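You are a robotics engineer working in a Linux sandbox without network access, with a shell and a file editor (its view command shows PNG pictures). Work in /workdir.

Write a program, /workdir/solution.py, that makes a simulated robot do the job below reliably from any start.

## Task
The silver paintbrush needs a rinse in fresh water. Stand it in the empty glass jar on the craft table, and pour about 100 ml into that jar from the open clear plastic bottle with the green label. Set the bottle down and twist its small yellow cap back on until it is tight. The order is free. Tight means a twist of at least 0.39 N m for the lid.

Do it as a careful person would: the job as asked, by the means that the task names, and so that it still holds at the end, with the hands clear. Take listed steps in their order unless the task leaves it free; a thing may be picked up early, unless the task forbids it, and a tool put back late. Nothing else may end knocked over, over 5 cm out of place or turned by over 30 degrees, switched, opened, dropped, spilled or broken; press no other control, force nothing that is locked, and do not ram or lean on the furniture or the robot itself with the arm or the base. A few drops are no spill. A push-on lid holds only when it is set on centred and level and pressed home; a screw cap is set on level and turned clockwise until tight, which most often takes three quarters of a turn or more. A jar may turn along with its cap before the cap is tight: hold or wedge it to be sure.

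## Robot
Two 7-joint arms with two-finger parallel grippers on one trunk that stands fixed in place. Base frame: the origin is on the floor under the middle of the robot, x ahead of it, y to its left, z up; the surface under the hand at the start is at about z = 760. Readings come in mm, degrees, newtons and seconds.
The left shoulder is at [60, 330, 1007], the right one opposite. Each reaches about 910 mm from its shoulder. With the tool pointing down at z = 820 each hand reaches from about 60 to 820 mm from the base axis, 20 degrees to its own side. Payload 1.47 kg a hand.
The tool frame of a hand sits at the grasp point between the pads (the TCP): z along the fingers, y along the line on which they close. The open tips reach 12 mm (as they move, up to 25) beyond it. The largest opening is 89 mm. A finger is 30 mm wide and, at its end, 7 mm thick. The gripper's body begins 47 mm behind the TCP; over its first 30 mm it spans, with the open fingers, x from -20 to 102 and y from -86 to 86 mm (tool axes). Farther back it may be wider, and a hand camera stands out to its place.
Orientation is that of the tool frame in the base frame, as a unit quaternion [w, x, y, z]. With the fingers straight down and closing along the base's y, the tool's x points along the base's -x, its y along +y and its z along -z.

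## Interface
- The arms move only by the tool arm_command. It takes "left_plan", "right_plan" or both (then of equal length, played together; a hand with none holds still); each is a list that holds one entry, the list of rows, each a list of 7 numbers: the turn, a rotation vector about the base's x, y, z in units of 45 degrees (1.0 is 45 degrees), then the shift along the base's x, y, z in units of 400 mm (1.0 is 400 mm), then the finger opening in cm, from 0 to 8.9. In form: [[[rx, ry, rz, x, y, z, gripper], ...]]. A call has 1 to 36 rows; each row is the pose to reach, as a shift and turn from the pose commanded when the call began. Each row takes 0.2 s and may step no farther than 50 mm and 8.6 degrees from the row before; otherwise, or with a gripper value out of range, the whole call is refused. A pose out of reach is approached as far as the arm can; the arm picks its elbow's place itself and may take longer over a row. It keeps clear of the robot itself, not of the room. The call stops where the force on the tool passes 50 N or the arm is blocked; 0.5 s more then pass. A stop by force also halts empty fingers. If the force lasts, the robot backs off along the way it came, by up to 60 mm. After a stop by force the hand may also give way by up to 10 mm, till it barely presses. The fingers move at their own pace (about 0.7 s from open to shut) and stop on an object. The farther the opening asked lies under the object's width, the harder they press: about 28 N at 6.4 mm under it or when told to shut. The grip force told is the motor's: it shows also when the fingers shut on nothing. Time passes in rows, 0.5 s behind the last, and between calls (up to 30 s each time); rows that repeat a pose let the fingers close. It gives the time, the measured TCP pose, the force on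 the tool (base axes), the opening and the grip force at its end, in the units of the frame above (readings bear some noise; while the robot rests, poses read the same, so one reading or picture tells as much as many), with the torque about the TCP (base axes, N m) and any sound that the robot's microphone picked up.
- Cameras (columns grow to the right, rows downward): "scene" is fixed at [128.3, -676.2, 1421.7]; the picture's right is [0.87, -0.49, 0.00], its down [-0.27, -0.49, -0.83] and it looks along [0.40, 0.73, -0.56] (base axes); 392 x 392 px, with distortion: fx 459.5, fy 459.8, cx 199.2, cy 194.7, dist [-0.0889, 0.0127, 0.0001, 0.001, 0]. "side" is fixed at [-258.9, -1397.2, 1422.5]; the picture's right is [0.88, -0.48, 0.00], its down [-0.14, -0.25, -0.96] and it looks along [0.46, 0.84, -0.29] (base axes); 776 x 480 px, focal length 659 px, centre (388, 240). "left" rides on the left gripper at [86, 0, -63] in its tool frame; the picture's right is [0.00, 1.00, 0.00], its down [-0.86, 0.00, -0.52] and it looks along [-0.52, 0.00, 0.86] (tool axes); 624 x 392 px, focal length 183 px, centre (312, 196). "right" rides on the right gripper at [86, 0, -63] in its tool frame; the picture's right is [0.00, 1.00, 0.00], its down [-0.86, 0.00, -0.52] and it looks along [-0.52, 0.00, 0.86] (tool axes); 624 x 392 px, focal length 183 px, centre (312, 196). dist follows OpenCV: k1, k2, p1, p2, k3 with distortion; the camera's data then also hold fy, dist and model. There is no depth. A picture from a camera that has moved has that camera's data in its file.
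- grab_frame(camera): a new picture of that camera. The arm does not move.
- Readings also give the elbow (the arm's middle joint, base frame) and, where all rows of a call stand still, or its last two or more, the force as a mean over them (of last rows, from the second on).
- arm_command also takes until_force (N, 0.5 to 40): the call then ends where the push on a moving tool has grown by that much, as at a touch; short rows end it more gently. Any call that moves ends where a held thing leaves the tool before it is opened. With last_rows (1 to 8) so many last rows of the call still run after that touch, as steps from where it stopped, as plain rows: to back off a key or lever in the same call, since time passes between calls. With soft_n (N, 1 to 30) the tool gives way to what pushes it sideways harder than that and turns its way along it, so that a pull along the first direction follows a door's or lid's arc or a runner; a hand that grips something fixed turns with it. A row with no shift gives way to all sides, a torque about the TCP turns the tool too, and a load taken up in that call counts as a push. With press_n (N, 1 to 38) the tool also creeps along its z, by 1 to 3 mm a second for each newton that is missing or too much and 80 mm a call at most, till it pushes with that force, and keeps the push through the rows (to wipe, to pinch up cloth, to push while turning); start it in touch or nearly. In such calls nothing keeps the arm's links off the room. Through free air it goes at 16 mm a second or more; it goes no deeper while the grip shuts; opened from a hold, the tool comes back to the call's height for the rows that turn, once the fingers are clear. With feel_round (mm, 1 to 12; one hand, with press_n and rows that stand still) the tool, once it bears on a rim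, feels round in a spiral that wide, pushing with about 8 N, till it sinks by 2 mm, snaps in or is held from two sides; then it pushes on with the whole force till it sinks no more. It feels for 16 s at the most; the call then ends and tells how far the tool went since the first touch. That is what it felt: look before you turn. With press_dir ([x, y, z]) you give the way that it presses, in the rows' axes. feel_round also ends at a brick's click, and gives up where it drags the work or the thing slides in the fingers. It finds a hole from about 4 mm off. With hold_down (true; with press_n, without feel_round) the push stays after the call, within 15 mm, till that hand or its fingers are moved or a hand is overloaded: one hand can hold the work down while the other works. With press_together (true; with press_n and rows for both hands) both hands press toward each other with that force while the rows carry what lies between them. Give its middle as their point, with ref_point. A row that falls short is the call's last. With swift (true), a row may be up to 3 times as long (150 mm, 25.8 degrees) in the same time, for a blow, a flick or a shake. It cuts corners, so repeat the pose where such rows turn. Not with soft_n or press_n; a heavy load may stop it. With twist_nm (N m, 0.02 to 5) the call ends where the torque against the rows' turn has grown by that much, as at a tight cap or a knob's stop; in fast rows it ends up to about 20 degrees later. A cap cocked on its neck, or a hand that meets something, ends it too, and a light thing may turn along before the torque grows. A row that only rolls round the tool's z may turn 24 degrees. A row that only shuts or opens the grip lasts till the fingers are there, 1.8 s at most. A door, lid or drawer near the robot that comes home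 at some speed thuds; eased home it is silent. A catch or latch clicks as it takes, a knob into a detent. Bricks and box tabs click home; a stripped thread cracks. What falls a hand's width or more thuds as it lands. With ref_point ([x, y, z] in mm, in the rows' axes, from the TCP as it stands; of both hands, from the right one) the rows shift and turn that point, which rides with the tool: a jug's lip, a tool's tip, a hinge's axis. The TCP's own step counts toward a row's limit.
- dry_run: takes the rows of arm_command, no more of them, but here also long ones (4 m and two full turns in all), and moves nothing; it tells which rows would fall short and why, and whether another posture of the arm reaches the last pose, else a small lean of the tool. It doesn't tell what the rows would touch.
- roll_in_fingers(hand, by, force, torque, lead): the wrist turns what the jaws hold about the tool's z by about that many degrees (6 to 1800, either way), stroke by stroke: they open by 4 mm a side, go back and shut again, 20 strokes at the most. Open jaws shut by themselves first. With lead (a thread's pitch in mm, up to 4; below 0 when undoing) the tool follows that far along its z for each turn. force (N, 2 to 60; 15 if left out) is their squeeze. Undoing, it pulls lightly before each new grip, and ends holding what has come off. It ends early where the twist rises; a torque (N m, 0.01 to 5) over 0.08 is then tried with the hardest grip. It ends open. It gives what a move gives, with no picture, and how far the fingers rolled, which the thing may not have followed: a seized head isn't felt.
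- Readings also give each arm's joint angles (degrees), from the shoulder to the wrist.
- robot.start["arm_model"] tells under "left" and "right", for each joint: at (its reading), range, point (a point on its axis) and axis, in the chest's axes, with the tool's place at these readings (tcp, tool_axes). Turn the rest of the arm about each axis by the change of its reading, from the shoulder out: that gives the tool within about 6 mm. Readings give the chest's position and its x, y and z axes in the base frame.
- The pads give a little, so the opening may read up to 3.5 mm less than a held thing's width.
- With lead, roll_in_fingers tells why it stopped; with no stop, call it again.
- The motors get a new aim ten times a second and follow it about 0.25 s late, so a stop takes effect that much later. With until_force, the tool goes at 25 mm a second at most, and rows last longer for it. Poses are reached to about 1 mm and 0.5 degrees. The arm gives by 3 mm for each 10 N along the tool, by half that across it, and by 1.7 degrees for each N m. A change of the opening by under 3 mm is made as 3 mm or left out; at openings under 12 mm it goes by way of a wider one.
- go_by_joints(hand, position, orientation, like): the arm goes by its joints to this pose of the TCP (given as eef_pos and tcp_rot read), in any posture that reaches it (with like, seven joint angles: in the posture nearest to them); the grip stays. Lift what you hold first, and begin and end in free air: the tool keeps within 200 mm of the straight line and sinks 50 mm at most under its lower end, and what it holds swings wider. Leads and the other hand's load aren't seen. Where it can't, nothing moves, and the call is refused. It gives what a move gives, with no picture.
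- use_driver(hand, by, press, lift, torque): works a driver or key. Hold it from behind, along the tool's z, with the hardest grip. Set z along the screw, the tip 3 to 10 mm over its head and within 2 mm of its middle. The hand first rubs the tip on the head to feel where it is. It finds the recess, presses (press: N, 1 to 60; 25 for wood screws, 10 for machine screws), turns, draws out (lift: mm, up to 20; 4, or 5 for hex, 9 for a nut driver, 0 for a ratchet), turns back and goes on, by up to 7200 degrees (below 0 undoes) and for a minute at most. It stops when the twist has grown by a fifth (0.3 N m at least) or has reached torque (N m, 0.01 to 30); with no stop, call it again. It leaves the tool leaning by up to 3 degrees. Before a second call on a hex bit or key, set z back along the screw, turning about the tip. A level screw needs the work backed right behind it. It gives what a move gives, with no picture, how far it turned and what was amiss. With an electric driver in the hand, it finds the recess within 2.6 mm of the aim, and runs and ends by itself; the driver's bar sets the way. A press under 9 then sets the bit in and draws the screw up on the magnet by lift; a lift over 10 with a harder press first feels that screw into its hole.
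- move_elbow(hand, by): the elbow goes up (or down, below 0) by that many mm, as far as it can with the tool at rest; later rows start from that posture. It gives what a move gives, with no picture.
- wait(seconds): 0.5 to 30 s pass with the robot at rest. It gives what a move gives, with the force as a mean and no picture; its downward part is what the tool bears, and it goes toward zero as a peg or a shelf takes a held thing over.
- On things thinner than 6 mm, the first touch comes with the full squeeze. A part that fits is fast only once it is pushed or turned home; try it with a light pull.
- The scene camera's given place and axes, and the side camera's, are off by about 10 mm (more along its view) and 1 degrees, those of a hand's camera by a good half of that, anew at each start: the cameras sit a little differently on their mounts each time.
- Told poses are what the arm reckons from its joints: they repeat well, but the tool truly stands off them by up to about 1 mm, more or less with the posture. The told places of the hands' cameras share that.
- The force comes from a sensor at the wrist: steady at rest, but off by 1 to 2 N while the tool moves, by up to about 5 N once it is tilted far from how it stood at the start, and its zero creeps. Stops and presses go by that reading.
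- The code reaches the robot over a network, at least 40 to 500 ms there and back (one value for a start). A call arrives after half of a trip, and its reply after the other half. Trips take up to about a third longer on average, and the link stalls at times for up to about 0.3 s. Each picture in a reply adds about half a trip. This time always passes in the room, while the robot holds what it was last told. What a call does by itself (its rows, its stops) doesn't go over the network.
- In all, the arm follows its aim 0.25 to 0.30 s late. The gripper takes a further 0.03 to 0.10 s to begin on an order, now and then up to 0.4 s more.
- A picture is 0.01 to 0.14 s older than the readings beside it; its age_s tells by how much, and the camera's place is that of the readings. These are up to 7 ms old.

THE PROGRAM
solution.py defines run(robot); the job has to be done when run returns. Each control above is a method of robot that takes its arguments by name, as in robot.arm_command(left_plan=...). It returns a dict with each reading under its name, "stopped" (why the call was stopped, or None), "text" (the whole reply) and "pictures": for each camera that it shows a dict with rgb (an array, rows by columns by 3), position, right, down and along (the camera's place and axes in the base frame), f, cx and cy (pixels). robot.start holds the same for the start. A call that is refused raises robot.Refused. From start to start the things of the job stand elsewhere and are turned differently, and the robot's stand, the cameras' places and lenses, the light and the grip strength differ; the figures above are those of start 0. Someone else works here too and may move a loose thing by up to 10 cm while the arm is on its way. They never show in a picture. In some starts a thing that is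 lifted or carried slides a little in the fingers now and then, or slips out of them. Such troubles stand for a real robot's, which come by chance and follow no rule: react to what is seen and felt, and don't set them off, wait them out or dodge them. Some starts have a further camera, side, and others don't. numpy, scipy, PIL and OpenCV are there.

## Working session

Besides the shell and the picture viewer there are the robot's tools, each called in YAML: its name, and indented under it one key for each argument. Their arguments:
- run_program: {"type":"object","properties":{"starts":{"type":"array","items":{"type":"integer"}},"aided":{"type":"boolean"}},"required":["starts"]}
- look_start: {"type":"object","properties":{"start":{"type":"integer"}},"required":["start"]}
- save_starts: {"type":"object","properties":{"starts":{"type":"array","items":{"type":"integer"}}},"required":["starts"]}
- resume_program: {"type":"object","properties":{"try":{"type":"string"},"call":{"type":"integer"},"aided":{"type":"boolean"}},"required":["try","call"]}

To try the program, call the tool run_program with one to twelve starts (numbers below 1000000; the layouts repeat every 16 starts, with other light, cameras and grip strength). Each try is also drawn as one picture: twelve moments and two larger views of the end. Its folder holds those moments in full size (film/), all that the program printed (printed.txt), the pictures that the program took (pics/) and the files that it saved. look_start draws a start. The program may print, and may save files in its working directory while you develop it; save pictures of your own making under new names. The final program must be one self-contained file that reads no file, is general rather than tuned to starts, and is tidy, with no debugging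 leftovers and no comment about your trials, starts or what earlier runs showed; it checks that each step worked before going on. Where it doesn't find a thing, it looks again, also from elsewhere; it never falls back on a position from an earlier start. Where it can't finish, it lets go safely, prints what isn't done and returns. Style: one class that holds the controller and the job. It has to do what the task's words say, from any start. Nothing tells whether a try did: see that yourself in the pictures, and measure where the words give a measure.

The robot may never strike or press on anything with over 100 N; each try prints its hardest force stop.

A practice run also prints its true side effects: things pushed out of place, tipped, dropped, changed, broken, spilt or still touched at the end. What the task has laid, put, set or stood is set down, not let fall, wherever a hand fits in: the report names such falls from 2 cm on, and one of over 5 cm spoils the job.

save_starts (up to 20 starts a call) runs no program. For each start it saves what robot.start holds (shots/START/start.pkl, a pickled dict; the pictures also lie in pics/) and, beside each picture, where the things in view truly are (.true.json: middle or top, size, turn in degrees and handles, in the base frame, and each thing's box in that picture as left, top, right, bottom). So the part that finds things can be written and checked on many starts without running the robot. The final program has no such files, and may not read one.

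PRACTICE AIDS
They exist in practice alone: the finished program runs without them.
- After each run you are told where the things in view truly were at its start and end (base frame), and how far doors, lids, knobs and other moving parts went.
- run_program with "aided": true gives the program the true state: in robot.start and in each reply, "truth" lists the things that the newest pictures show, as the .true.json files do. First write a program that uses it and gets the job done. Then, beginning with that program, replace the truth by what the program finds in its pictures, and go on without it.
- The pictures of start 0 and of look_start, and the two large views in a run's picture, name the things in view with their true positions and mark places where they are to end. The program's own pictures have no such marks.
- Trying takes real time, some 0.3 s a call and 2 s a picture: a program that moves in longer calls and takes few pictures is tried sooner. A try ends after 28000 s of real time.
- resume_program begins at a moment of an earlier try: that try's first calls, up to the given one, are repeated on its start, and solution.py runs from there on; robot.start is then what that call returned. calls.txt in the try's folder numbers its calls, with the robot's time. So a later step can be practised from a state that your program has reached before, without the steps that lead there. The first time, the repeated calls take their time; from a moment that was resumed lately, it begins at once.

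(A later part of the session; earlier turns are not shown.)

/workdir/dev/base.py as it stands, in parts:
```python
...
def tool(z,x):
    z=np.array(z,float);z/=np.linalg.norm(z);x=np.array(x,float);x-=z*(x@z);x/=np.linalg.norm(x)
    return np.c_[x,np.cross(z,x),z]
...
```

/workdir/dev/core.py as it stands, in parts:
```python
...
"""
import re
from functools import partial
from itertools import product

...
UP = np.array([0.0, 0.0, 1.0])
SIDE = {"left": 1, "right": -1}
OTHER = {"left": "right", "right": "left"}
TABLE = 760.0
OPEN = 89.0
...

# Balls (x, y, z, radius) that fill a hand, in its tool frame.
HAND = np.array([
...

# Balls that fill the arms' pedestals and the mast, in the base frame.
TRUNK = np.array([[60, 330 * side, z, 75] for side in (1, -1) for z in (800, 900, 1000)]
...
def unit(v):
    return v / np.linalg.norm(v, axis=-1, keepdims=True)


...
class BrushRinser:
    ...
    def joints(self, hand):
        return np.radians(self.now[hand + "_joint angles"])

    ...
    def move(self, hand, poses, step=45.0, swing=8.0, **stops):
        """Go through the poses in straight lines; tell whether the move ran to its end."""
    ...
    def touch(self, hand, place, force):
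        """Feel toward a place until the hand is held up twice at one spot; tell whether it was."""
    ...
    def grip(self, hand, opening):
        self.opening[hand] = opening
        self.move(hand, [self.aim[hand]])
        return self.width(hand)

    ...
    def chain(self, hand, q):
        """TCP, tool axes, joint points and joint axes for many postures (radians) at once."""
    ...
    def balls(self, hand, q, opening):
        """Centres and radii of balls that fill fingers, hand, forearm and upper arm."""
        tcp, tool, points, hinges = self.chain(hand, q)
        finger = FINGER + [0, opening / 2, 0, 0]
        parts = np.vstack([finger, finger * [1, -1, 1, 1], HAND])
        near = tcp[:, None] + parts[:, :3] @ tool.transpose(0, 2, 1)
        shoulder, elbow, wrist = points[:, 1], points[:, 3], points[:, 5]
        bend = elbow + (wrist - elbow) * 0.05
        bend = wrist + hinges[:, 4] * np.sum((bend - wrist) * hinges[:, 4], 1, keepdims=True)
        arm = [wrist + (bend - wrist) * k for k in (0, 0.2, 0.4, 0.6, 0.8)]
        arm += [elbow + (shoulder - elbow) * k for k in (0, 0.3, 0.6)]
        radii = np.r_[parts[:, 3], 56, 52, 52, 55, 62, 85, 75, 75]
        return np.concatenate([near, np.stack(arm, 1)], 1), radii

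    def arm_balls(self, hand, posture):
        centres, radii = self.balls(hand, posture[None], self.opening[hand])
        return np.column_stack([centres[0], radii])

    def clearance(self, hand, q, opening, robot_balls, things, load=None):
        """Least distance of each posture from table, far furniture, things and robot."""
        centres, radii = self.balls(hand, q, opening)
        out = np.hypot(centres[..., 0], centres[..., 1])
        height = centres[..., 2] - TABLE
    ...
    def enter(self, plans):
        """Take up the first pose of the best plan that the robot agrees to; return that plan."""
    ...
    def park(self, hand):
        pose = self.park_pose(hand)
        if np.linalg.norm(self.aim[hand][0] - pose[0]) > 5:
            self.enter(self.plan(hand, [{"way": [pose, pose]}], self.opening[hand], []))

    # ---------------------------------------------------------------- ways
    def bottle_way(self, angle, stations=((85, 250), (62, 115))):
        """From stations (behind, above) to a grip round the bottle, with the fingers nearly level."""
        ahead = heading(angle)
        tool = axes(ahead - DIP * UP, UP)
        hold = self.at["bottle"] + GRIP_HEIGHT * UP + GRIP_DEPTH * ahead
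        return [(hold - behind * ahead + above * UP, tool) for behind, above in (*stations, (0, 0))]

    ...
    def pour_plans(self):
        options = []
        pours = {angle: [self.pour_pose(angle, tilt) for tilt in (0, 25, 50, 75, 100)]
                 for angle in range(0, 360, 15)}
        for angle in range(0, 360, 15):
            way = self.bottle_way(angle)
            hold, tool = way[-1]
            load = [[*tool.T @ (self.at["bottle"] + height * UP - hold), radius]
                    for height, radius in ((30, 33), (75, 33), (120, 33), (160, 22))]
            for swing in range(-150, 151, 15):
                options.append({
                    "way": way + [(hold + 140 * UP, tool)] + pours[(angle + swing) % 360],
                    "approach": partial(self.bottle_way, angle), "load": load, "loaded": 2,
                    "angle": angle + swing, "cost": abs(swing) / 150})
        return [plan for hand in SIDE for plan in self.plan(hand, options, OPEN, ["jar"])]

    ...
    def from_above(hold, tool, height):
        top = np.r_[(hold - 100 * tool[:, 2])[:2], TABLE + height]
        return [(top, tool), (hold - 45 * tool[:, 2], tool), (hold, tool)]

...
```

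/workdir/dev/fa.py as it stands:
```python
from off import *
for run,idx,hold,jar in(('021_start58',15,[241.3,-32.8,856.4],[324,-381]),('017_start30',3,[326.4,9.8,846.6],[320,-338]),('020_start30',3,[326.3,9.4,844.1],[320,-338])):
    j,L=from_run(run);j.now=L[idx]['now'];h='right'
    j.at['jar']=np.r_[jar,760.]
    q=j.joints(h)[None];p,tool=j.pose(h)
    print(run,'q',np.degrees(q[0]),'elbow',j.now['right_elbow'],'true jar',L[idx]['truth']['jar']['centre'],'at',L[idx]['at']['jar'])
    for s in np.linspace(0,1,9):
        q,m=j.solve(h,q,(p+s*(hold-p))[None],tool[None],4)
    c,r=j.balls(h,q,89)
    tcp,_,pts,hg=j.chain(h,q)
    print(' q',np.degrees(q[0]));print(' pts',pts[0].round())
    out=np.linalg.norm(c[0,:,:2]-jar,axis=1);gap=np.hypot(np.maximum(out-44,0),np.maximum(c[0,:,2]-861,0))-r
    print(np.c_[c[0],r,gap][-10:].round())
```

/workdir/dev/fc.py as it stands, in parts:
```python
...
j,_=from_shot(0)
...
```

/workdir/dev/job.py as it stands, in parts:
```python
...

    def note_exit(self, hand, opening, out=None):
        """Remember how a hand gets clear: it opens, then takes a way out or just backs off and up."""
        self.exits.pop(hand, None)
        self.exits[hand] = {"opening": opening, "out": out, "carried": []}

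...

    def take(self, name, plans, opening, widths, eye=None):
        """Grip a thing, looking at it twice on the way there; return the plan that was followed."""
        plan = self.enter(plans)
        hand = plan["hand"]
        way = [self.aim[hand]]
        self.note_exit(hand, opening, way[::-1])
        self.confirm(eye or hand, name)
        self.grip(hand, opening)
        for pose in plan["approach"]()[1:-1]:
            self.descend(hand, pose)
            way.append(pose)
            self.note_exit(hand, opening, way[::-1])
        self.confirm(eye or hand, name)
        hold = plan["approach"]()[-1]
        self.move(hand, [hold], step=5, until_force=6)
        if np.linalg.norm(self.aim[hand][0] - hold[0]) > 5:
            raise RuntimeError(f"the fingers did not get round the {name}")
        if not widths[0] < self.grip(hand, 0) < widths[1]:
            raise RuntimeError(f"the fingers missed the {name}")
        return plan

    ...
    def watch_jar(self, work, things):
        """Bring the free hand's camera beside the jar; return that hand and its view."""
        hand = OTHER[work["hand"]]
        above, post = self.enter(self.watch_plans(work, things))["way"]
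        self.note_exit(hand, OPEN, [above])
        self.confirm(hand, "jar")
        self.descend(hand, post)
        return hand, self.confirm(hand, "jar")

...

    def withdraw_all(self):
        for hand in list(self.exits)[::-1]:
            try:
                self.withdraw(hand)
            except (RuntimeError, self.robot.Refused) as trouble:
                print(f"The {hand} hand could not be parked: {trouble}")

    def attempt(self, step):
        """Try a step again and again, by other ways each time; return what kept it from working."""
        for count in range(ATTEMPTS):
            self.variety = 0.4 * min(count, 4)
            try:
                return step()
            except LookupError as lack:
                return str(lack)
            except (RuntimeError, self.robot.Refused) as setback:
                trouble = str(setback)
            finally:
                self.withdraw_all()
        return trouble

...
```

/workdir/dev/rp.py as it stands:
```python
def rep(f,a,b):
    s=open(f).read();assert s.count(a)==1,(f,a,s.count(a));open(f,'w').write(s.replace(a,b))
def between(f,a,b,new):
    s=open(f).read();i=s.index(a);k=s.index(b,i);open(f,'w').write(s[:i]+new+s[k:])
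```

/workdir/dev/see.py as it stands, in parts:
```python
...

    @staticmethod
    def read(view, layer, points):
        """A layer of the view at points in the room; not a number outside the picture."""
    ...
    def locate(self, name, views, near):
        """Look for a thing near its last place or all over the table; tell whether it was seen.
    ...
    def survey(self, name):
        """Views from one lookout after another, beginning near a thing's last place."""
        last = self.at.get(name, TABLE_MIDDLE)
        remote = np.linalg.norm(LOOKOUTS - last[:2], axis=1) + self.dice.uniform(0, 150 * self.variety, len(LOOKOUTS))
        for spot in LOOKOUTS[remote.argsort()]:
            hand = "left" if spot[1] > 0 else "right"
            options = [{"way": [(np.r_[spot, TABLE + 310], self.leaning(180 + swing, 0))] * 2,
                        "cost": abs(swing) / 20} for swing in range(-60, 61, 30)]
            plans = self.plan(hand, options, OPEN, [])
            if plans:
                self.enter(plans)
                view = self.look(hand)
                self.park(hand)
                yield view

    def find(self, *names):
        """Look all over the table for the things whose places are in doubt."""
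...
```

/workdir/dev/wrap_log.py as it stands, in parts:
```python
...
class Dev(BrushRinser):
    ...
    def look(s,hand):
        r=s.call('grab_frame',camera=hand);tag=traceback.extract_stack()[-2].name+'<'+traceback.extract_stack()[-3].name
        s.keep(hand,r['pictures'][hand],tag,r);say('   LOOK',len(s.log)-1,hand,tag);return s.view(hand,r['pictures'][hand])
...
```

View /workdir/dev/m.png

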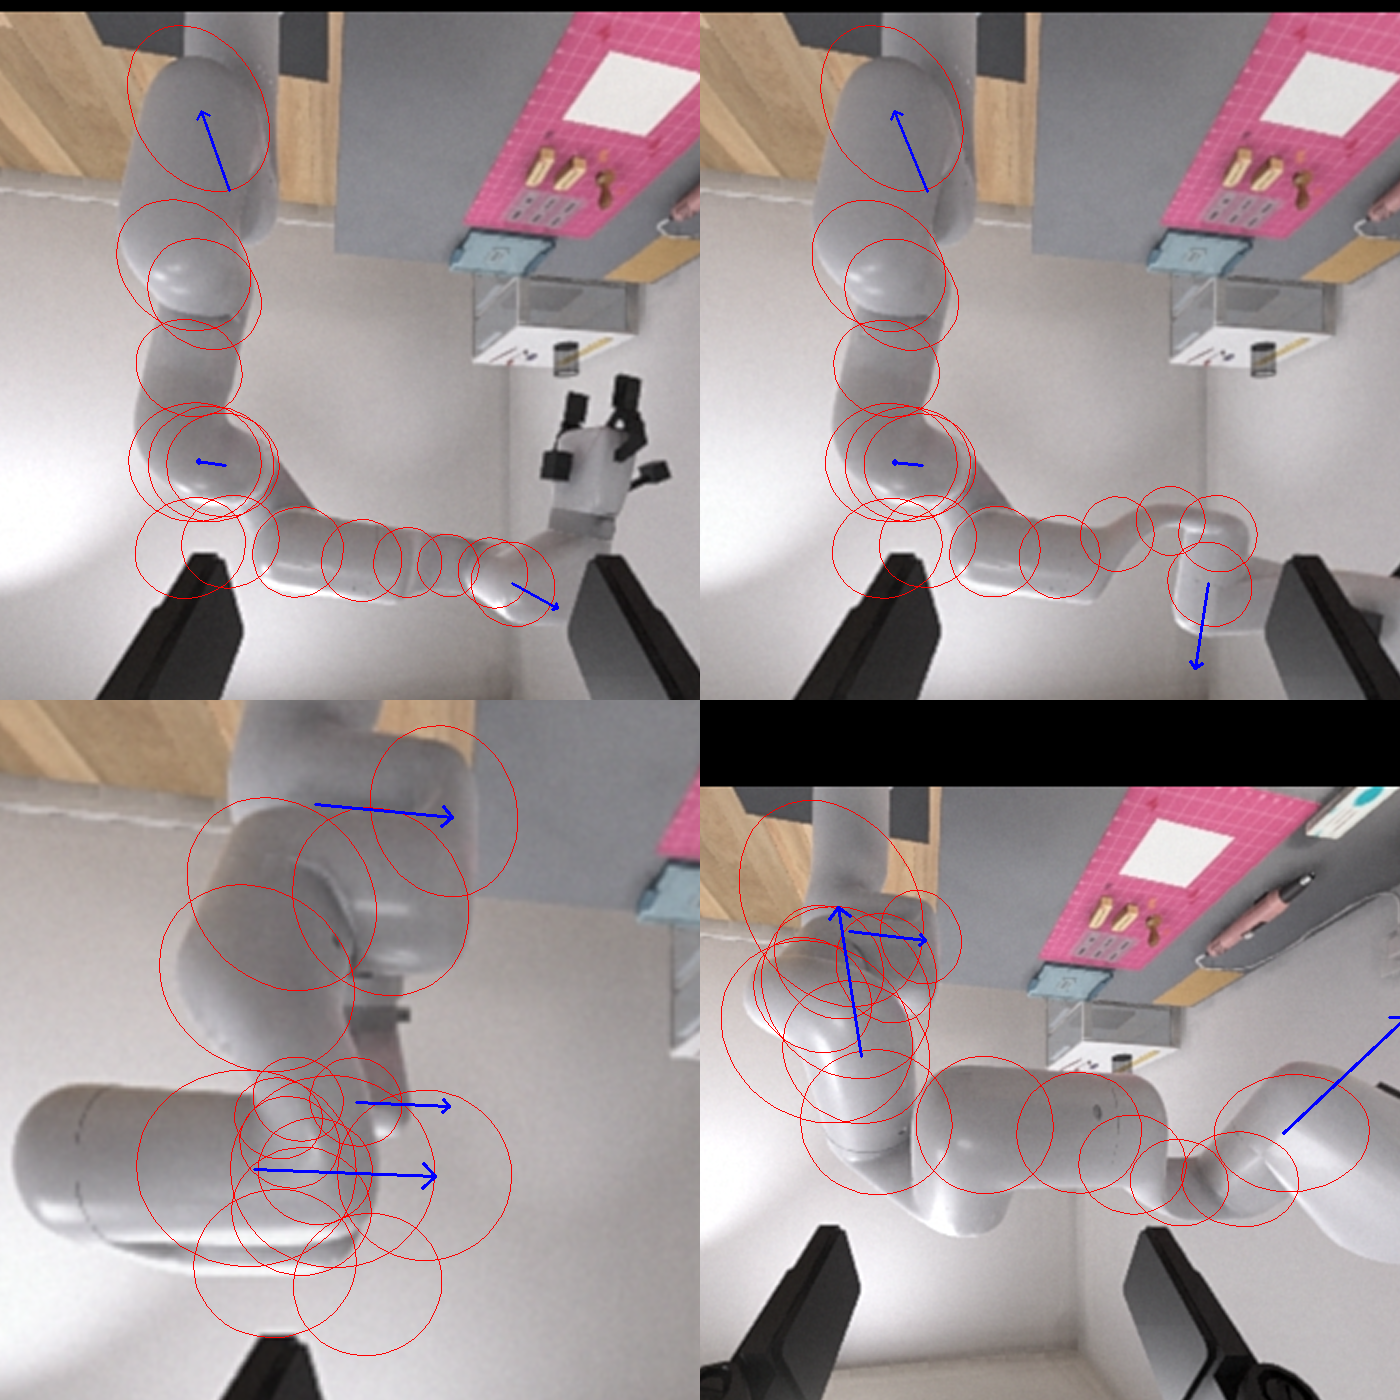

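```bash
cd /workdir/dev; cat > cand.py <<'E'
def model(j,h,q):
    _,_,P,H=j.chain(h,q[None]);P,H=P[0],H[0]
    return np.array([[*P[k]+a*H[m]+b*H[n],r] for k,m,a,n,b,r in ARM]),P,H
ARM=[(5,4,0,5,10,52),(5,4,0,5,-50,45),(5,4,-55,5,-60,38),(5,4,-110,5,-45,40),(5,4,-165,5,0,53),(5,4,-215,3,0,50),(5,4,-260,3,0,52),(5,4,-260,3,-60,52),
 (3,4,40,3,-88,48),(3,4,0,3,-85,50),(3,4,0,3,-35,50),(3,2,-10,3,15,58),(1,2,205,1,0,55),(1,2,130,1,0,58),(1,2,110,1,65,58),(1,2,10,1,65,60)]
E
python fc.py left 134562
```

```text
(no output)
```

View /workdir/dev/m.png

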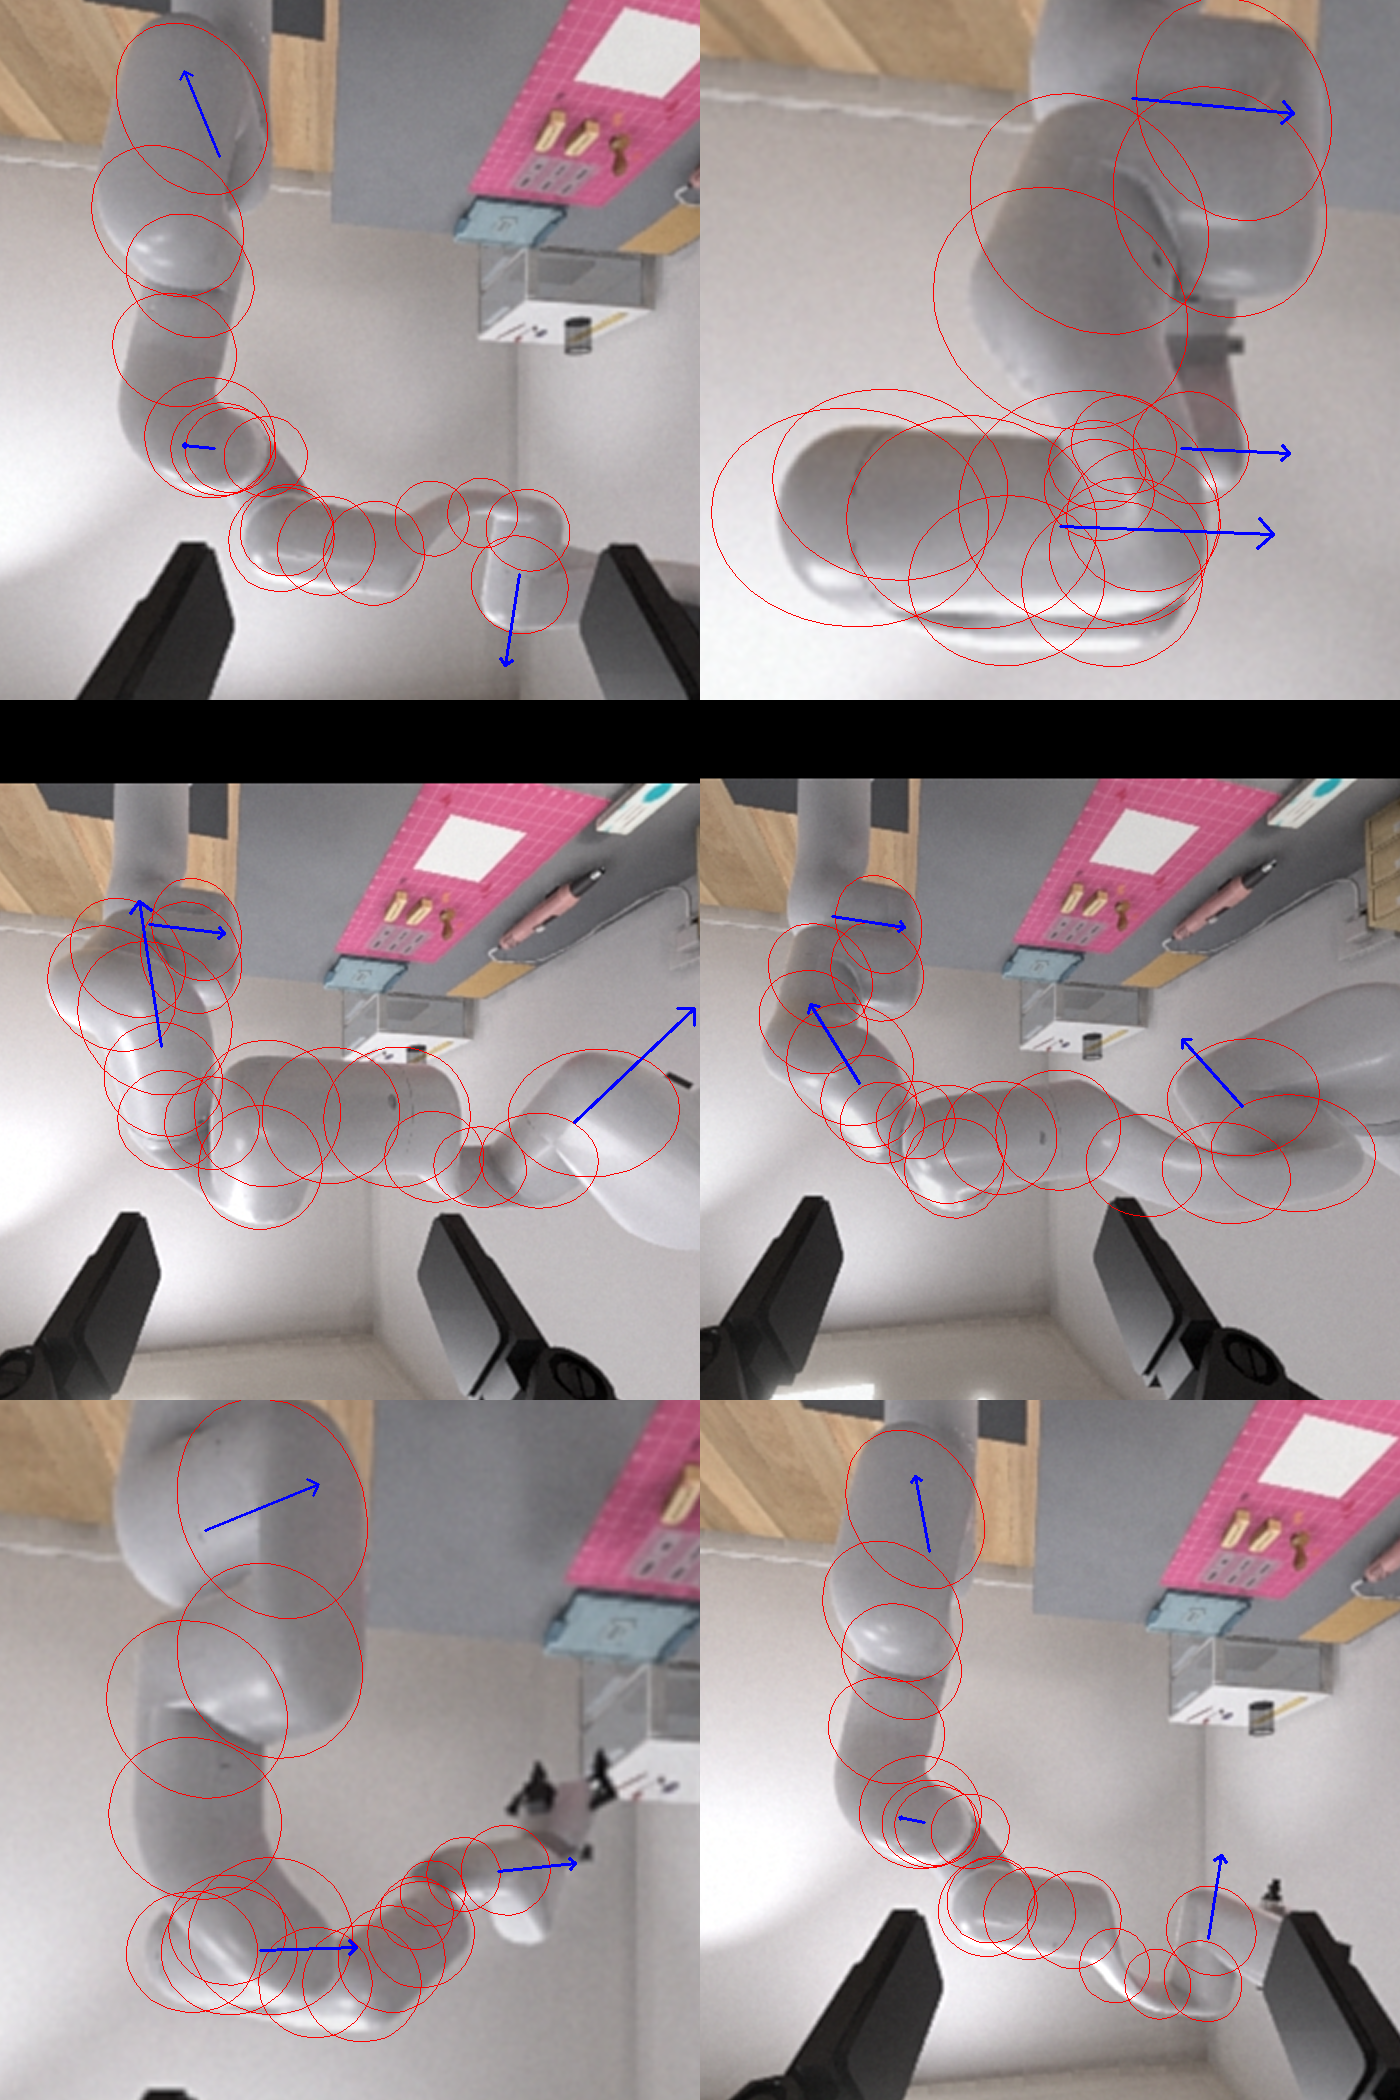

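```bash
cd /workdir/dev; python - <<'E'
from rp import *
rep('core.py','''# Balls that fill the arms' pedestals''','''# Balls that fill an arm, from wrist to shoulder: a joint, twice a joint axis and how far along it, radius.
ARM = np.array([
    [5, 4, 0, 5, 10, 52], [5, 4, 0, 5, -50, 47], [5, 4, -55, 5, -50, 48], [5, 4, -110, 5, -35, 50],
    [5, 4, -165, 5, 0, 53], [5, 4, -250, 3, 0, 55], [5, 4, -260, 3, -60, 54], [3, 4, 15, 3, -85, 55],
    [3, 2, -10, 3, 0, 65], [1, 2, 205, 1, 0, 55], [1, 2, 120, 1, 40, 80]])

# Balls that fill the arms' pedestals''')
rep('core.py','''        shoulder, elbow, wrist = points[:, 1], points[:, 3], points[:, 5]
        bend = elbow + (wrist - elbow) * 0.05
        bend = wrist + hinges[:, 4] * np.sum((bend - wrist) * hinges[:, 4], 1, keepdims=True)
        arm = [wrist + (bend - wrist) * k for k in (0, 0.2, 0.4, 0.6, 0.8)]
        arm += [elbow + (shoulder - elbow) * k for k in (0, 0.3, 0.6)]
        radii = np.r_[parts[:, 3], 56, 52, 52, 55, 62, 85, 75, 75]
        return np.concatenate([near, np.stack(arm, 1)], 1), radii
''','''        arm = points[:, ARM[:, 0]] + ARM[:, 2:3] * hinges[:, ARM[:, 1]] + ARM[:, 4:5] * hinges[:, ARM[:, 3]]
        return np.concatenate([near, arm], 1), np.r_[parts[:, 3], ARM[:, 5]]
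''')
E
sed -i 's/\[-10:\].round())/[-11:-5].round())/' fa.py; python fa.py | grep -v pts | grep -A8 " q \["| grep -v "^ \[ *[0-9]*\. *-*[0-9]*\. *[0-9]*\.\]"; grep -h -B3 "the jar is not" ../runs/01[678]*/out.txt ../runs/02*/out.txt | grep -E "fit jar|^!" | cut -c1-150; cat sv.py
```

```text
021_start58 q [  93.7  -71.1  -90.8  155.1   12.4   52.  -106.9] elbow [130.0, -603.8, 1101.0] true jar [324.0, -381.0, 810.0] at [ 323.6 -381.2  760. ]
 q [ 111.05  -74.76 -110.29  155.82    8.12   35.58 -119.13]
[[ 307. -271.  931.   52.   45.]
 [ 285. -291.  879.   47.   10.]
--
017_start30 q [ 112.7  -69.8  -95.6  136.8   15.8   53.1 -108.1] elbow [214.9, -565.1, 1103.9] true jar [320.0, -340.0, 810.0] at [ 318.67 -341.2   760.  ]
 q [ 126.96  -77.54 -110.34  136.8    12.08   39.4  -118.43]
[[ 393. -229.  920.   52.   54.]
 [ 372. -248.  868.   47.   13.]
--
020_start30 q [ 112.4  -69.6  -95.5  137.    15.9   53.1 -108.2] elbow [213.8, -565.9, 1105.0] true jar [320.0, -340.0, 810.0] at [ 318.67 -341.2   760.  ]
 q [ 127.    -77.63 -110.69  136.8    12.13   39.25 -118.8 ]
[[ 393. -229.  918.   52.   52.]
 [ 371. -249.  866.   47.   12.]
     fit jar [ 297.4 -179.7] [80.] err [0.4 1.3]
! pour 25 45.3 the jar is not where it was ['watch_jar', 'confirm']
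     fit jar [250.3  38.3] [83.] err [-6.7  2.3]
! pour 27 54.9 the jar is not where it was ['watch_jar', 'confirm']
     fit jar [322.9 -50.4] [59.] err [1.9 3.6]
! pour 58 114.6 the jar is not where it was ['watch_jar', 'confirm']
     fit jar [ 222.  -293.5] [68.] err [-5.   1.5]
! pour 27 50.5 the jar is not where it was ['watch_jar', 'confirm']
     fit jar [343.5 -32.1] [79.] err [-0.5 -0.1]
! pour 27 50.1 the jar is not where it was ['watch_jar', 'confirm']
     fit jar [ 304.  -502.9] [84.] err [-2.  -3.9]
! pour 42 73.2 the jar is not where it was ['watch_jar', 'confirm']
     fit jar [ 335.1 -285.9] [57.] err [-3.9 -0.9]
! pour 27 50.3 the jar is not where it was ['watch_jar', 'confirm']
     fit jar [297.3 112.1] [57.] err [-1.7  1.1]
! pour 32 67.4 the jar is not seen where it was ['watch_jar', 'confirm']
     fit jar [ 423.2 -282.1] [29.] err [81.2 33.9]
! pour 27 49.1 the jar is not seen where it was ['watch_jar', 'confirm']
     fit jar [ 324.9 -384.9] [58.] err [ 0.9 -3.9]
! pour 45 92.2 the jar is not seen where it was ['watch_jar', 'confirm']
from off import *
import sys
# sv.py cols scale run:idx[:name:layer] ...
ims=[];sc=float(sys.argv[2])
for a in sys.argv[3:]:
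    run,i,*r=a.split(':');j,L=from_run(run);l=L[int(i)];v=V(j,l)
    if r:
        n=r[0];c=tp(l,n);R,H={'cap':(16,13),'jar':(42,100),'bottle':(32,213),'neck':(16,222)}[n] if n!='neck' else (16,222)
        lo=0
        if n=='cap':lo=l['truth']['cap']['centre'][2]-766.5
        if len(r)>2:R,lo,H=16,197,22
        P=j.outline(v,c[None],R,lo,lo+H)[0]
        ims.append(crop(v,P,int(260*sc),[P],1.8))
        if len(r)>1:
            g={'gold':v['gold'],'yellow':v['yellow']*.7+.2,'green':v['green']*2.5+.4,'light':(v['light']-3.5)/2}[r[1]]
            ims.append(crop(v,P,int(260*sc),[],1.8,cv2.cvtColor(np.clip(g*255,0,255).astype(np.uint8),8)))
    else:
        im=cv2.resize(np.ascontiguousarray(v['rgb'][...,::-1]),None,fx=sc,fy=sc,interpolation=cv2.INTER_AREA);cv2.putText(im,f"{a} {l['tag']}",(4,14),0,0.5,(0,0,255),1);ims.append(im)
mont(ims,'m.png',int(sys.argv[1]),1)
```

```bash
cd /workdir/dev; python fa.py | grep -A5 "^\[\[" | grep -v "^ \[ *-*[0-9]*\. *-*[0-9]*\. *[0-9]*\.\]" | head -30; grep -B4 "the jar is not seen" ../runs/021_start5[18]/out.txt | grep LOOK; python sv.py 2 1.2 021_start51:6 021_start58:11
```

```text
[[ 307. -271.  931.   52.   45.]
 [ 285. -291.  879.   47.   10.]
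 [ 282. -342.  900.   48.   -7.]
 [ 284. -388.  933.   50.   22.]
 [ 294. -427.  984.   53.   71.]
 [ 289. -506. 1016.   55.  122.]]
--
[[ 393. -229.  920.   52.   54.]
 [ 372. -248.  868.   47.   13.]
 [ 365. -299.  889.   48.  -16.]
 [ 364. -344.  924.   50.   13.]
 [ 370. -383.  976.   53.   64.]
 [ 360. -460. 1009.   55.  115.]]
--
[[ 393. -229.  918.   52.   52.]
 [ 371. -249.  866.   47.   12.]
 [ 364. -299.  887.   48.  -18.]
 [ 364. -344.  922.   50.   11.]
 [ 370. -383.  974.   53.   62.]
 [ 360. -461. 1007.   55.  114.]]
../runs/021_start51/out.txt-   LOOK 7 left confirm<watch_jar
../runs/021_start58/out.txt-   LOOK 11 left confirm<watch_jar
```

View /workdir/dev/m.png

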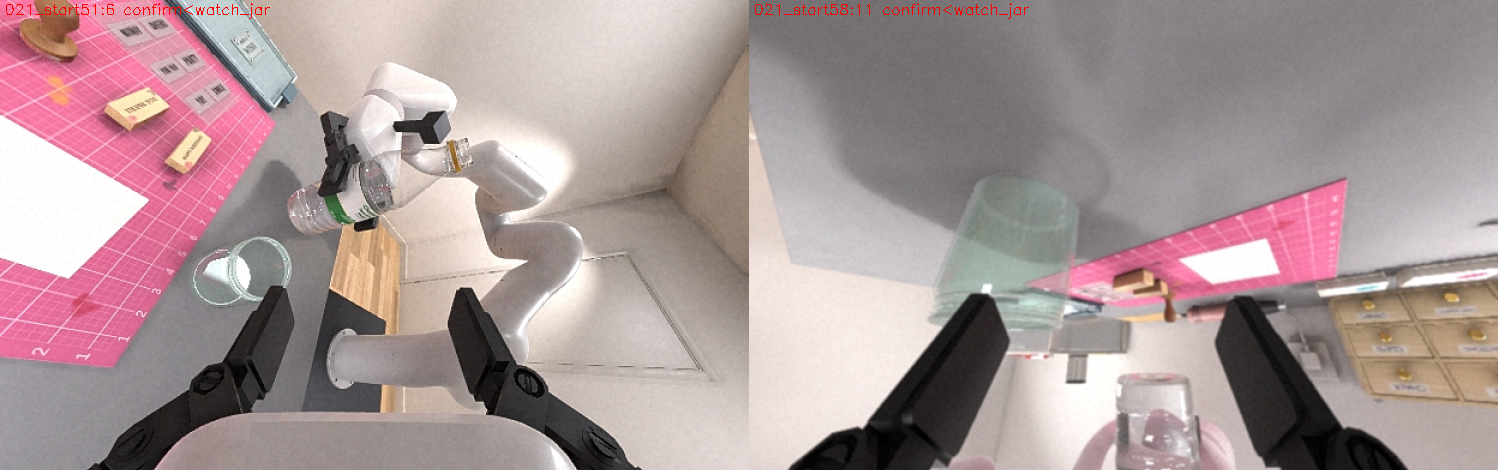

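```bash
cd /workdir/dev; cat tplan.py; cat rp.py
```

```text
import sys,pickle,json,glob,time,numpy as np
exec(''.join(open(f'/workdir/dev/{n}.py').read() for n in ('core','cam','see','job')))
np.set_printoptions(precision=0,suppress=True,linewidth=200)
class Fake:
    def __init__(s,i): s.start=pickle.load(open(f'/workdir/shots/{i}/start.pkl','rb'))
def truth(j,i):
    T={}
    for f in glob.glob(f'/workdir/shots/{i}/pics/*.true.json'):
        for o in json.load(open(f))['things']:T[o['name']]=o
    j.at={k:np.r_[T[n]['centre'][:2],760.] for k,n in (('jar','rinsing jar'),('bottle','water bottle'),('cap','lid')) if n in T}
    b=T['round paintbrush'];t=np.radians(9);d=heading(b['yaw'])*np.cos(t)+UP*np.sin(t)
    j.at['brush']=np.array(b['centre'])-106.5*d+2*UP;j.brush_along=d
def setq(j,h,q,o=89): j.now=dict(j.now);j.now[h+'_joint angles']=np.degrees(q);j.opening[h]=o
def mk(i):
    j=BrushRinser(Fake(i));truth(j,i);j.pq={}
    for h in SIDE:
        p=j.park_pose(h);pl=j.plan(h,[{'way':[p,p]}],89,[]);j.pq[h]=pl[0]['postures'][0];setq(j,h,j.pq[h])
    return j
def reset(j):
    for h in SIDE:setq(j,h,j.pq[h])
best=lambda P:min(P,key=lambda p:p['cost']) if P else None
def sh(P,*keys):
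    p=best(P);return f"{p['hand'][0]}{len(P)}/{p['cost']:.1f}{[p[k] for k in keys] or ''}" if p else 'NONE'
def whole(j):
    out=[];P=j.pour_plans();out+=['POUR',sh(P)]
    if P:p=best(P);setq(j,p['hand'],p['postures'][4],0);W=j.watch_plans(p,["jar"]);out+=['W',sh(W)]
    reset(j);tw=[plan for hand in SIDE for plan in j.twist_plans(hand)[:1] if j.hold_plans(OTHER[hand], plan)]
    C=j.cap_plans(j.at['bottle']+253*UP,[t['hand'] for t in tw]);out+=['| CAP',len(tw),sh(C,'lean')]
    if C:
        c=best(C);h=c['hand'];setq(j,h,c['postures'][-1],0);H=j.hold_plans(OTHER[h],[t for t in tw if t['hand']==h][0]);out+=['HOLD',sh(H)]
        if H:setq(j,OTHER[h],H[0]['postures'][-1],0);j.opening[h]=50;out+=['TW',sh(j.twist_plans(h))]
    reset(j);B=j.brush_plans('left')+j.brush_plans('right');out+=['| BRUSH',sh(B)]
    if B:b=best(B);setq(j,b['hand'],b['postures'][6],0);out+=['W',sh(j.watch_plans(b,list(SOLIDS)))]
    reset(j);return out
if __name__=='__main__':
    for i in range(int(sys.argv[1]),16,2):
        t=time.time();j=mk(i);print(i,*whole(j),round(time.time()-t),flush=True)
def rep(f,a,b):
    s=open(f).read();assert s.count(a)==1,(f,a,s.count(a));open(f,'w').write(s.replace(a,b))
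def between(f,a,b,new):
    s=open(f).read();i=s.index(a);k=s.index(b,i);open(f,'w').write(s[:i]+new+s[k:])
```

```bash
cd /workdir/dev; python - <<'E'
from rp import *
rep('core.py','import re\nfrom functools','import re\nfrom contextlib import suppress\nfrom functools')
rep('core.py','''
# Balls that fill an arm, from''','''HELD_BOTTLE = np.array([[-53, 0, 1, 33], [-8, 0, -4, 33], [37, 0, -9, 33], [77, 0, -14, 22], [115, 0, -19, 18]])

# Balls that fill an arm, from''')
rep('core.py','# Balls (x, y, z, radius) that fill a hand, in its tool frame.','# Balls (x, y, z, radius) that fill a hand and the bottle in it, in the tool frame.')
rep('core.py','''        centres, radii = self.balls(hand, posture[None], self.opening[hand])
        return np.column_stack([centres[0], radii])
''','''        centres, radii = self.balls(hand, posture[None], self.opening[hand])
        balls = np.column_stack([centres[0], radii])
        if hand in self.exits and self.exits[hand]["thing"] == "bottle":
            (tcp,), (tool,), _, _ = self.chain(hand, posture[None])
            return np.r_[balls, np.c_[tcp + HELD_BOTTLE[:, :3] @ tool.T, HELD_BOTTLE[:, 3]]]
        return balls
''')
rep('core.py','''            load = [[*tool.T @ (self.at["bottle"] + height * UP - hold), radius]
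                    for height, radius in ((30, 33), (75, 33), (120, 33), (160, 22))]
''','')
rep('core.py','''"load": load, "loaded": 2,
''','''"load": HELD_BOTTLE[:-1], "loaded": 2,
''')
rep('core.py','''    @staticmethod
    def view_way(''','''    def set_down_plans(self, hand):
        """Ways to stand the lifted bottle at or beside its place, clear of the jar, and to leave it."""
        ahead, away = self.aim[hand][1][:, 2], unit(self.at["bottle"] - self.at["jar"])
        options = []
        for swing, shift in product(range(-75, 76, 15), (0, 25, 45)):
            way = self.bottle_way(np.degrees(np.arctan2(ahead[1], ahead[0])) + swing)
            way = [(place + shift * away, tool) for place, tool in way[::-1]]
            options.append({"way": [self.aim[hand], (way[0][0] + 140 * UP, way[0][1]), *way],
                            "load": HELD_BOTTLE, "loaded": 0, "spot": self.at["bottle"] + shift * away,
                            "cost": abs(swing) / 10 + shift / 5})
        return [plan for plan in self.plan(hand, options, OPEN, ["jar"])
                if np.abs(plan["postures"][0] - self.joints(hand)).max() < 0.35]

    @staticmethod
    def view_way(''')
rep('core.py','''            self.enter(self.plan(hand, [{"way": [pose, pose]}], self.opening[hand], []))
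''','''            with suppress(RuntimeError):
                self.enter(self.plan(hand, [{"way": [pose, pose]}], self.opening[hand], []))
''')
rep('see.py','''            hand = "left" if spot[1] > 0 else "right"
''','''            hand = "left" if spot[1] > 0 else "right"
            hand = OTHER[hand] if hand in self.exits else hand
''')
between('job.py','    def note_exit','    def take(','''    def note_exit(self, hand, opening, out=None, thing=None):
        """Remember how a hand gets clear: it opens, then takes a way out or just backs off and up."""
        self.exits.pop(hand, None)
        self.exits[hand] = {"opening": opening, "out": out, "thing": thing, "carried": []}

    def put_back(self, hand, way):
        """Take what a hand carries back by the way it came, and lower it until it stands."""
        hold, *onward = way["carried"]
        self.move(hand, onward[::-1], step=25, swing=5)
        if way["thing"] == "bottle" and onward:
            with suppress(LookupError, RuntimeError):
                self.find("jar")
            for plan in self.set_down_plans(hand)[:1]:
                _, above, hold, *way["out"] = plan["way"]
                self.move(hand, [above], step=25, swing=5)
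                self.at["bottle"] = plan["spot"]
        self.touch(hand, hold[0] - 10 * UP, 4)

    def withdraw(self, hand):
        """Put back what the hand still carries, let go, glance back and park."""
        way = self.exits[hand]
        if way["carried"]:
            self.put_back(hand, way)
        del self.exits[hand]
        self.grip(hand, way["opening"])
        height = max(290, self.aim[hand][0][2] - TABLE + 100)
        self.move(hand, way["out"] or self.from_above(*self.aim[hand], height)[1::-1], step=20)
        if way["carried"] or way["thing"] in self.unsure:
            self.locate(way["thing"], [self.look(hand)], True)
        self.park(hand)
        self.grip(hand, OPEN)

    def withdraw_all(self):
        for hand in list(self.exits)[::-1]:
            self.withdraw(hand)
        for hand in SIDE:
            self.park(hand)

''')
between('job.py','''    def withdraw_all(self):
        for hand in list(self.exits)[::-1]:
            try''','    def attempt','')
rep('job.py','self.note_exit(hand, OPEN, [above])','self.note_exit(hand, OPEN, [above], "jar")')
E
tail -48 job.py; (python tplan.py 0 > a0.txt & python tplan.py 1 > a1.txt; wait; sort -n a0.txt a1.txt)
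```

```text
        self.exits[hand]["carried"].append(over)
        self.move(hand, [inside, down], step=4, swing=2, until_force=3)
        self.check_hold(hand, "brush")
        if np.linalg.norm(self.aim[hand][0] - down[0]) > 40:
            raise RuntimeError("the brush did not go into the jar")
        self.confirm(watcher, "jar")
        self.note_exit(hand, 30, out)
        self.withdraw(hand)
        if not self.brush_stands(self.confirm(watcher, "jar"), before):
            raise RuntimeError("the brush is not seen in the jar")

    # ---------------------------------------------------------------- the job

    def attempt(self, step):
        """Try a step again and again, by other ways each time; return what kept it from working."""
        for count in range(ATTEMPTS):
            self.variety = 0.4 * min(count, 4)
            try:
                return step()
            except LookupError as lack:
                return str(lack)
            except (RuntimeError, self.robot.Refused) as setback:
                trouble = str(setback)
            finally:
                self.withdraw_all()
        return trouble

    def run(self):
        views = []
        for hand in SIDE:
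            picture = self.robot.start["pictures"][hand]
            self.calibrate(hand, picture)
            views.append(self.view(hand, picture))
        for name in ("jar", "bottle", "cap"):
            self.locate(name, views, False)
        for hand in SIDE:
            self.note_exit(hand, OPEN, [self.aim[hand]])
        self.withdraw_all()
        for step, goal in ((self.pour, "pouring 100 ml into the jar"),
                           (self.close_bottle, "screwing the cap on"),
                           (self.stand_brush, "standing the brush in the jar")):
            trouble = self.attempt(step)
            if trouble:
                print(f"Not done: {goal} ({trouble}).")


def run(robot):
    BrushRinser(robot).run()
0 POUR r115/2.7 W l168/8.3 | CAP 1 r794/0.8[0] HOLD l5/0.9 TW r95/0.6 | BRUSH r1587/1.1 W l68/10.5 14
1 POUR r180/2.7 W l126/8.6 | CAP 1 r764/0.9[0] HOLD l4/1.2 TW r76/2.2 | BRUSH r1019/1.3 W NONE 11
2 POUR r35/3.1 W l155/8.5 | CAP 0 NONE | BRUSH r1490/1.0 W l83/10.5 12
3 POUR r140/3.4 W l22/11.7 | CAP 1 r894/0.9[0] HOLD l3/1.0 TW r67/1.0 | BRUSH r1696/1.1 W l2/14.6 14
4 POUR r113/2.6 W l93/9.0 | CAP 1 r274/4.4[12] HOLD l4/1.1 TW r94/0.5 | BRUSH r1109/1.2 W l42/11.4 11
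5 POUR r69/3.4 W l30/10.7 | CAP 1 l64/1.4[0] HOLD r7/0.9 TW l77/0.4 | BRUSH r1591/1.1 W NONE 12
6 POUR r122/2.7 W l87/9.3 | CAP 2 r732/2.4[0] HOLD l1/1.3 TW r71/0.8 | BRUSH r1604/1.1 W l12/10.6 13
7 POUR r91/2.7 W l171/8.3 | CAP 2 r600/0.9[0] HOLD l5/1.5 TW r26/4.3 | BRUSH r1094/1.3 W l7/11.9 11
8 POUR r70/3.2 W l52/9.9 | CAP 1 l75/0.9[0] HOLD r16/0.9 TW l44/0.6 | BRUSH r1541/1.1 W l14/12.8 12
9 POUR r108/2.9 W l157/8.5 | CAP 1 r629/0.9[0] HOLD l5/1.2 TW r59/0.9 | BRUSH NONE 6
10 POUR r128/2.8 W l95/8.7 | CAP 2 l667/0.6[0] HOLD NONE | BRUSH r1526/1.2 W l1/13.3 13
11 POUR r114/2.8 W l119/8.4 | CAP 1 r480/1.2[0] HOLD l1/3.0 TW r76/0.5 | BRUSH r438/2.2 W l74/8.7 9
12 POUR r116/3.3 W l3/13.0 | CAP 1 r629/1.0[0] HOLD l3/1.5 TW r64/2.1 | BRUSH r554/2.3 W l41/10.6 10
13 POUR r99/2.7 W l90/8.8 | CAP 2 l764/0.7[0] HOLD r3/4.2 TW l7/1.1 | BRUSH r1106/1.2 W l19/12.6 12
14 POUR r132/2.6 W l73/9.6 | CAP 1 r148/5.7[24] HOLD l2/5.4 TW NONE | BRUSH r1720/1.1 W l4/12.6 13
15 POUR r94/2.9 W l108/8.5 | CAP 1 r244/1.7[0] HOLD l1/0.9 TW r77/0.9 | BRUSH r186/5.6 W l34/8.7 9
```

```bash
cd /workdir/dev; sed -i "s|^exec(''.join(open.*|import os\nexec(open(os.environ['SRC']).read().split('import pickle, traceback')[0] if 'SRC' in os.environ else ''.join(open(f'/workdir/dev/{n}.py').read() for n in ('core','cam','see','job')))|" tplan.py; export SRC=../runs/021_start43/solution.py; (python tplan.py 0 > b0.txt & python tplan.py 1 > b1.txt; wait; sort -n b0.txt b1.txt)
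```

```text
0 POUR r259/2.7 W l613/8.3 | CAP 2 r1625/0.8[0] HOLD l31/0.8 TW r94/0.6 | BRUSH r1678/1.1 W l227/10.1 16
1 POUR r241/2.7 W l549/8.5 | CAP 2 r1490/0.9[0] HOLD l26/0.8 TW r76/0.6 | BRUSH r1081/1.3 W l3/14.3 13
2 POUR r166/3.0 W l495/8.6 | CAP 2 l856/2.6[0] HOLD r6/0.9 TW l71/0.4 | BRUSH r1913/1.0 W l220/8.8 15
3 POUR r192/3.1 W l335/8.6 | CAP 2 l1816/0.8[0] HOLD r12/0.9 TW l72/0.5 | BRUSH r1771/1.1 W l11/13.3 15
4 POUR r252/2.6 W l487/8.7 | CAP 2 l602/4.3[12] HOLD r15/0.8 TW l92/0.6 | BRUSH r1102/1.2 W l132/10.7 13
5 POUR r88/3.3 W l321/8.8 | CAP 2 l1578/0.8[0] HOLD r19/0.9 TW l77/0.4 | BRUSH r1546/1.1 W l8/13.3 15
6 POUR r192/2.6 W l466/8.6 | CAP 2 l1284/1.6[0] HOLD r16/0.8 TW l75/0.5 | BRUSH r1562/1.1 W l68/10.5 15
7 POUR r237/2.7 W l624/8.3 | CAP 2 l1387/0.8[0] HOLD r8/0.8 TW l86/0.7 | BRUSH r1130/1.3 W l26/11.2 13
8 POUR r160/3.2 W l417/8.7 | CAP 1 l794/0.9[0] HOLD r22/0.9 TW l77/0.6 | BRUSH r1789/1.1 W l42/12.7 14
9 POUR l277/2.9 W r494/8.5 | CAP 2 r1235/0.9[0] HOLD l24/1.2 TW r59/0.7 | BRUSH l116/3.5 W r273/8.8 11
10 POUR r207/2.7 W l475/8.6 | CAP 2 l1561/0.6[0] HOLD r11/0.9 TW l90/0.5 | BRUSH r1901/1.2 W l17/13.3 16
11 POUR r267/2.7 W l489/8.4 | CAP 1 r479/1.2[0] HOLD l12/1.0 TW r76/0.5 | BRUSH r763/2.2 W l53/8.9 10
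12 POUR r152/3.1 W l412/8.7 | CAP 2 r1221/1.0[0] HOLD l22/0.9 TW r64/0.6 | BRUSH r687/2.3 W l174/10.6 12
13 POUR r196/2.5 W l493/8.6 | CAP 2 l1629/0.7[0] HOLD r13/0.9 TW l92/0.5 | BRUSH r1089/1.2 W l121/10.7 13
14 POUR r250/2.6 W l445/8.9 | CAP 2 l309/5.4[24] HOLD r17/0.8 TW l81/0.7 | BRUSH r1676/1.1 W l20/12.6 14
15 POUR l269/2.7 W r622/8.3 | CAP 2 r575/1.7[0] HOLD l9/0.9 TW r77/0.5 | BRUSH l595/2.5 W r316/8.6 12
```

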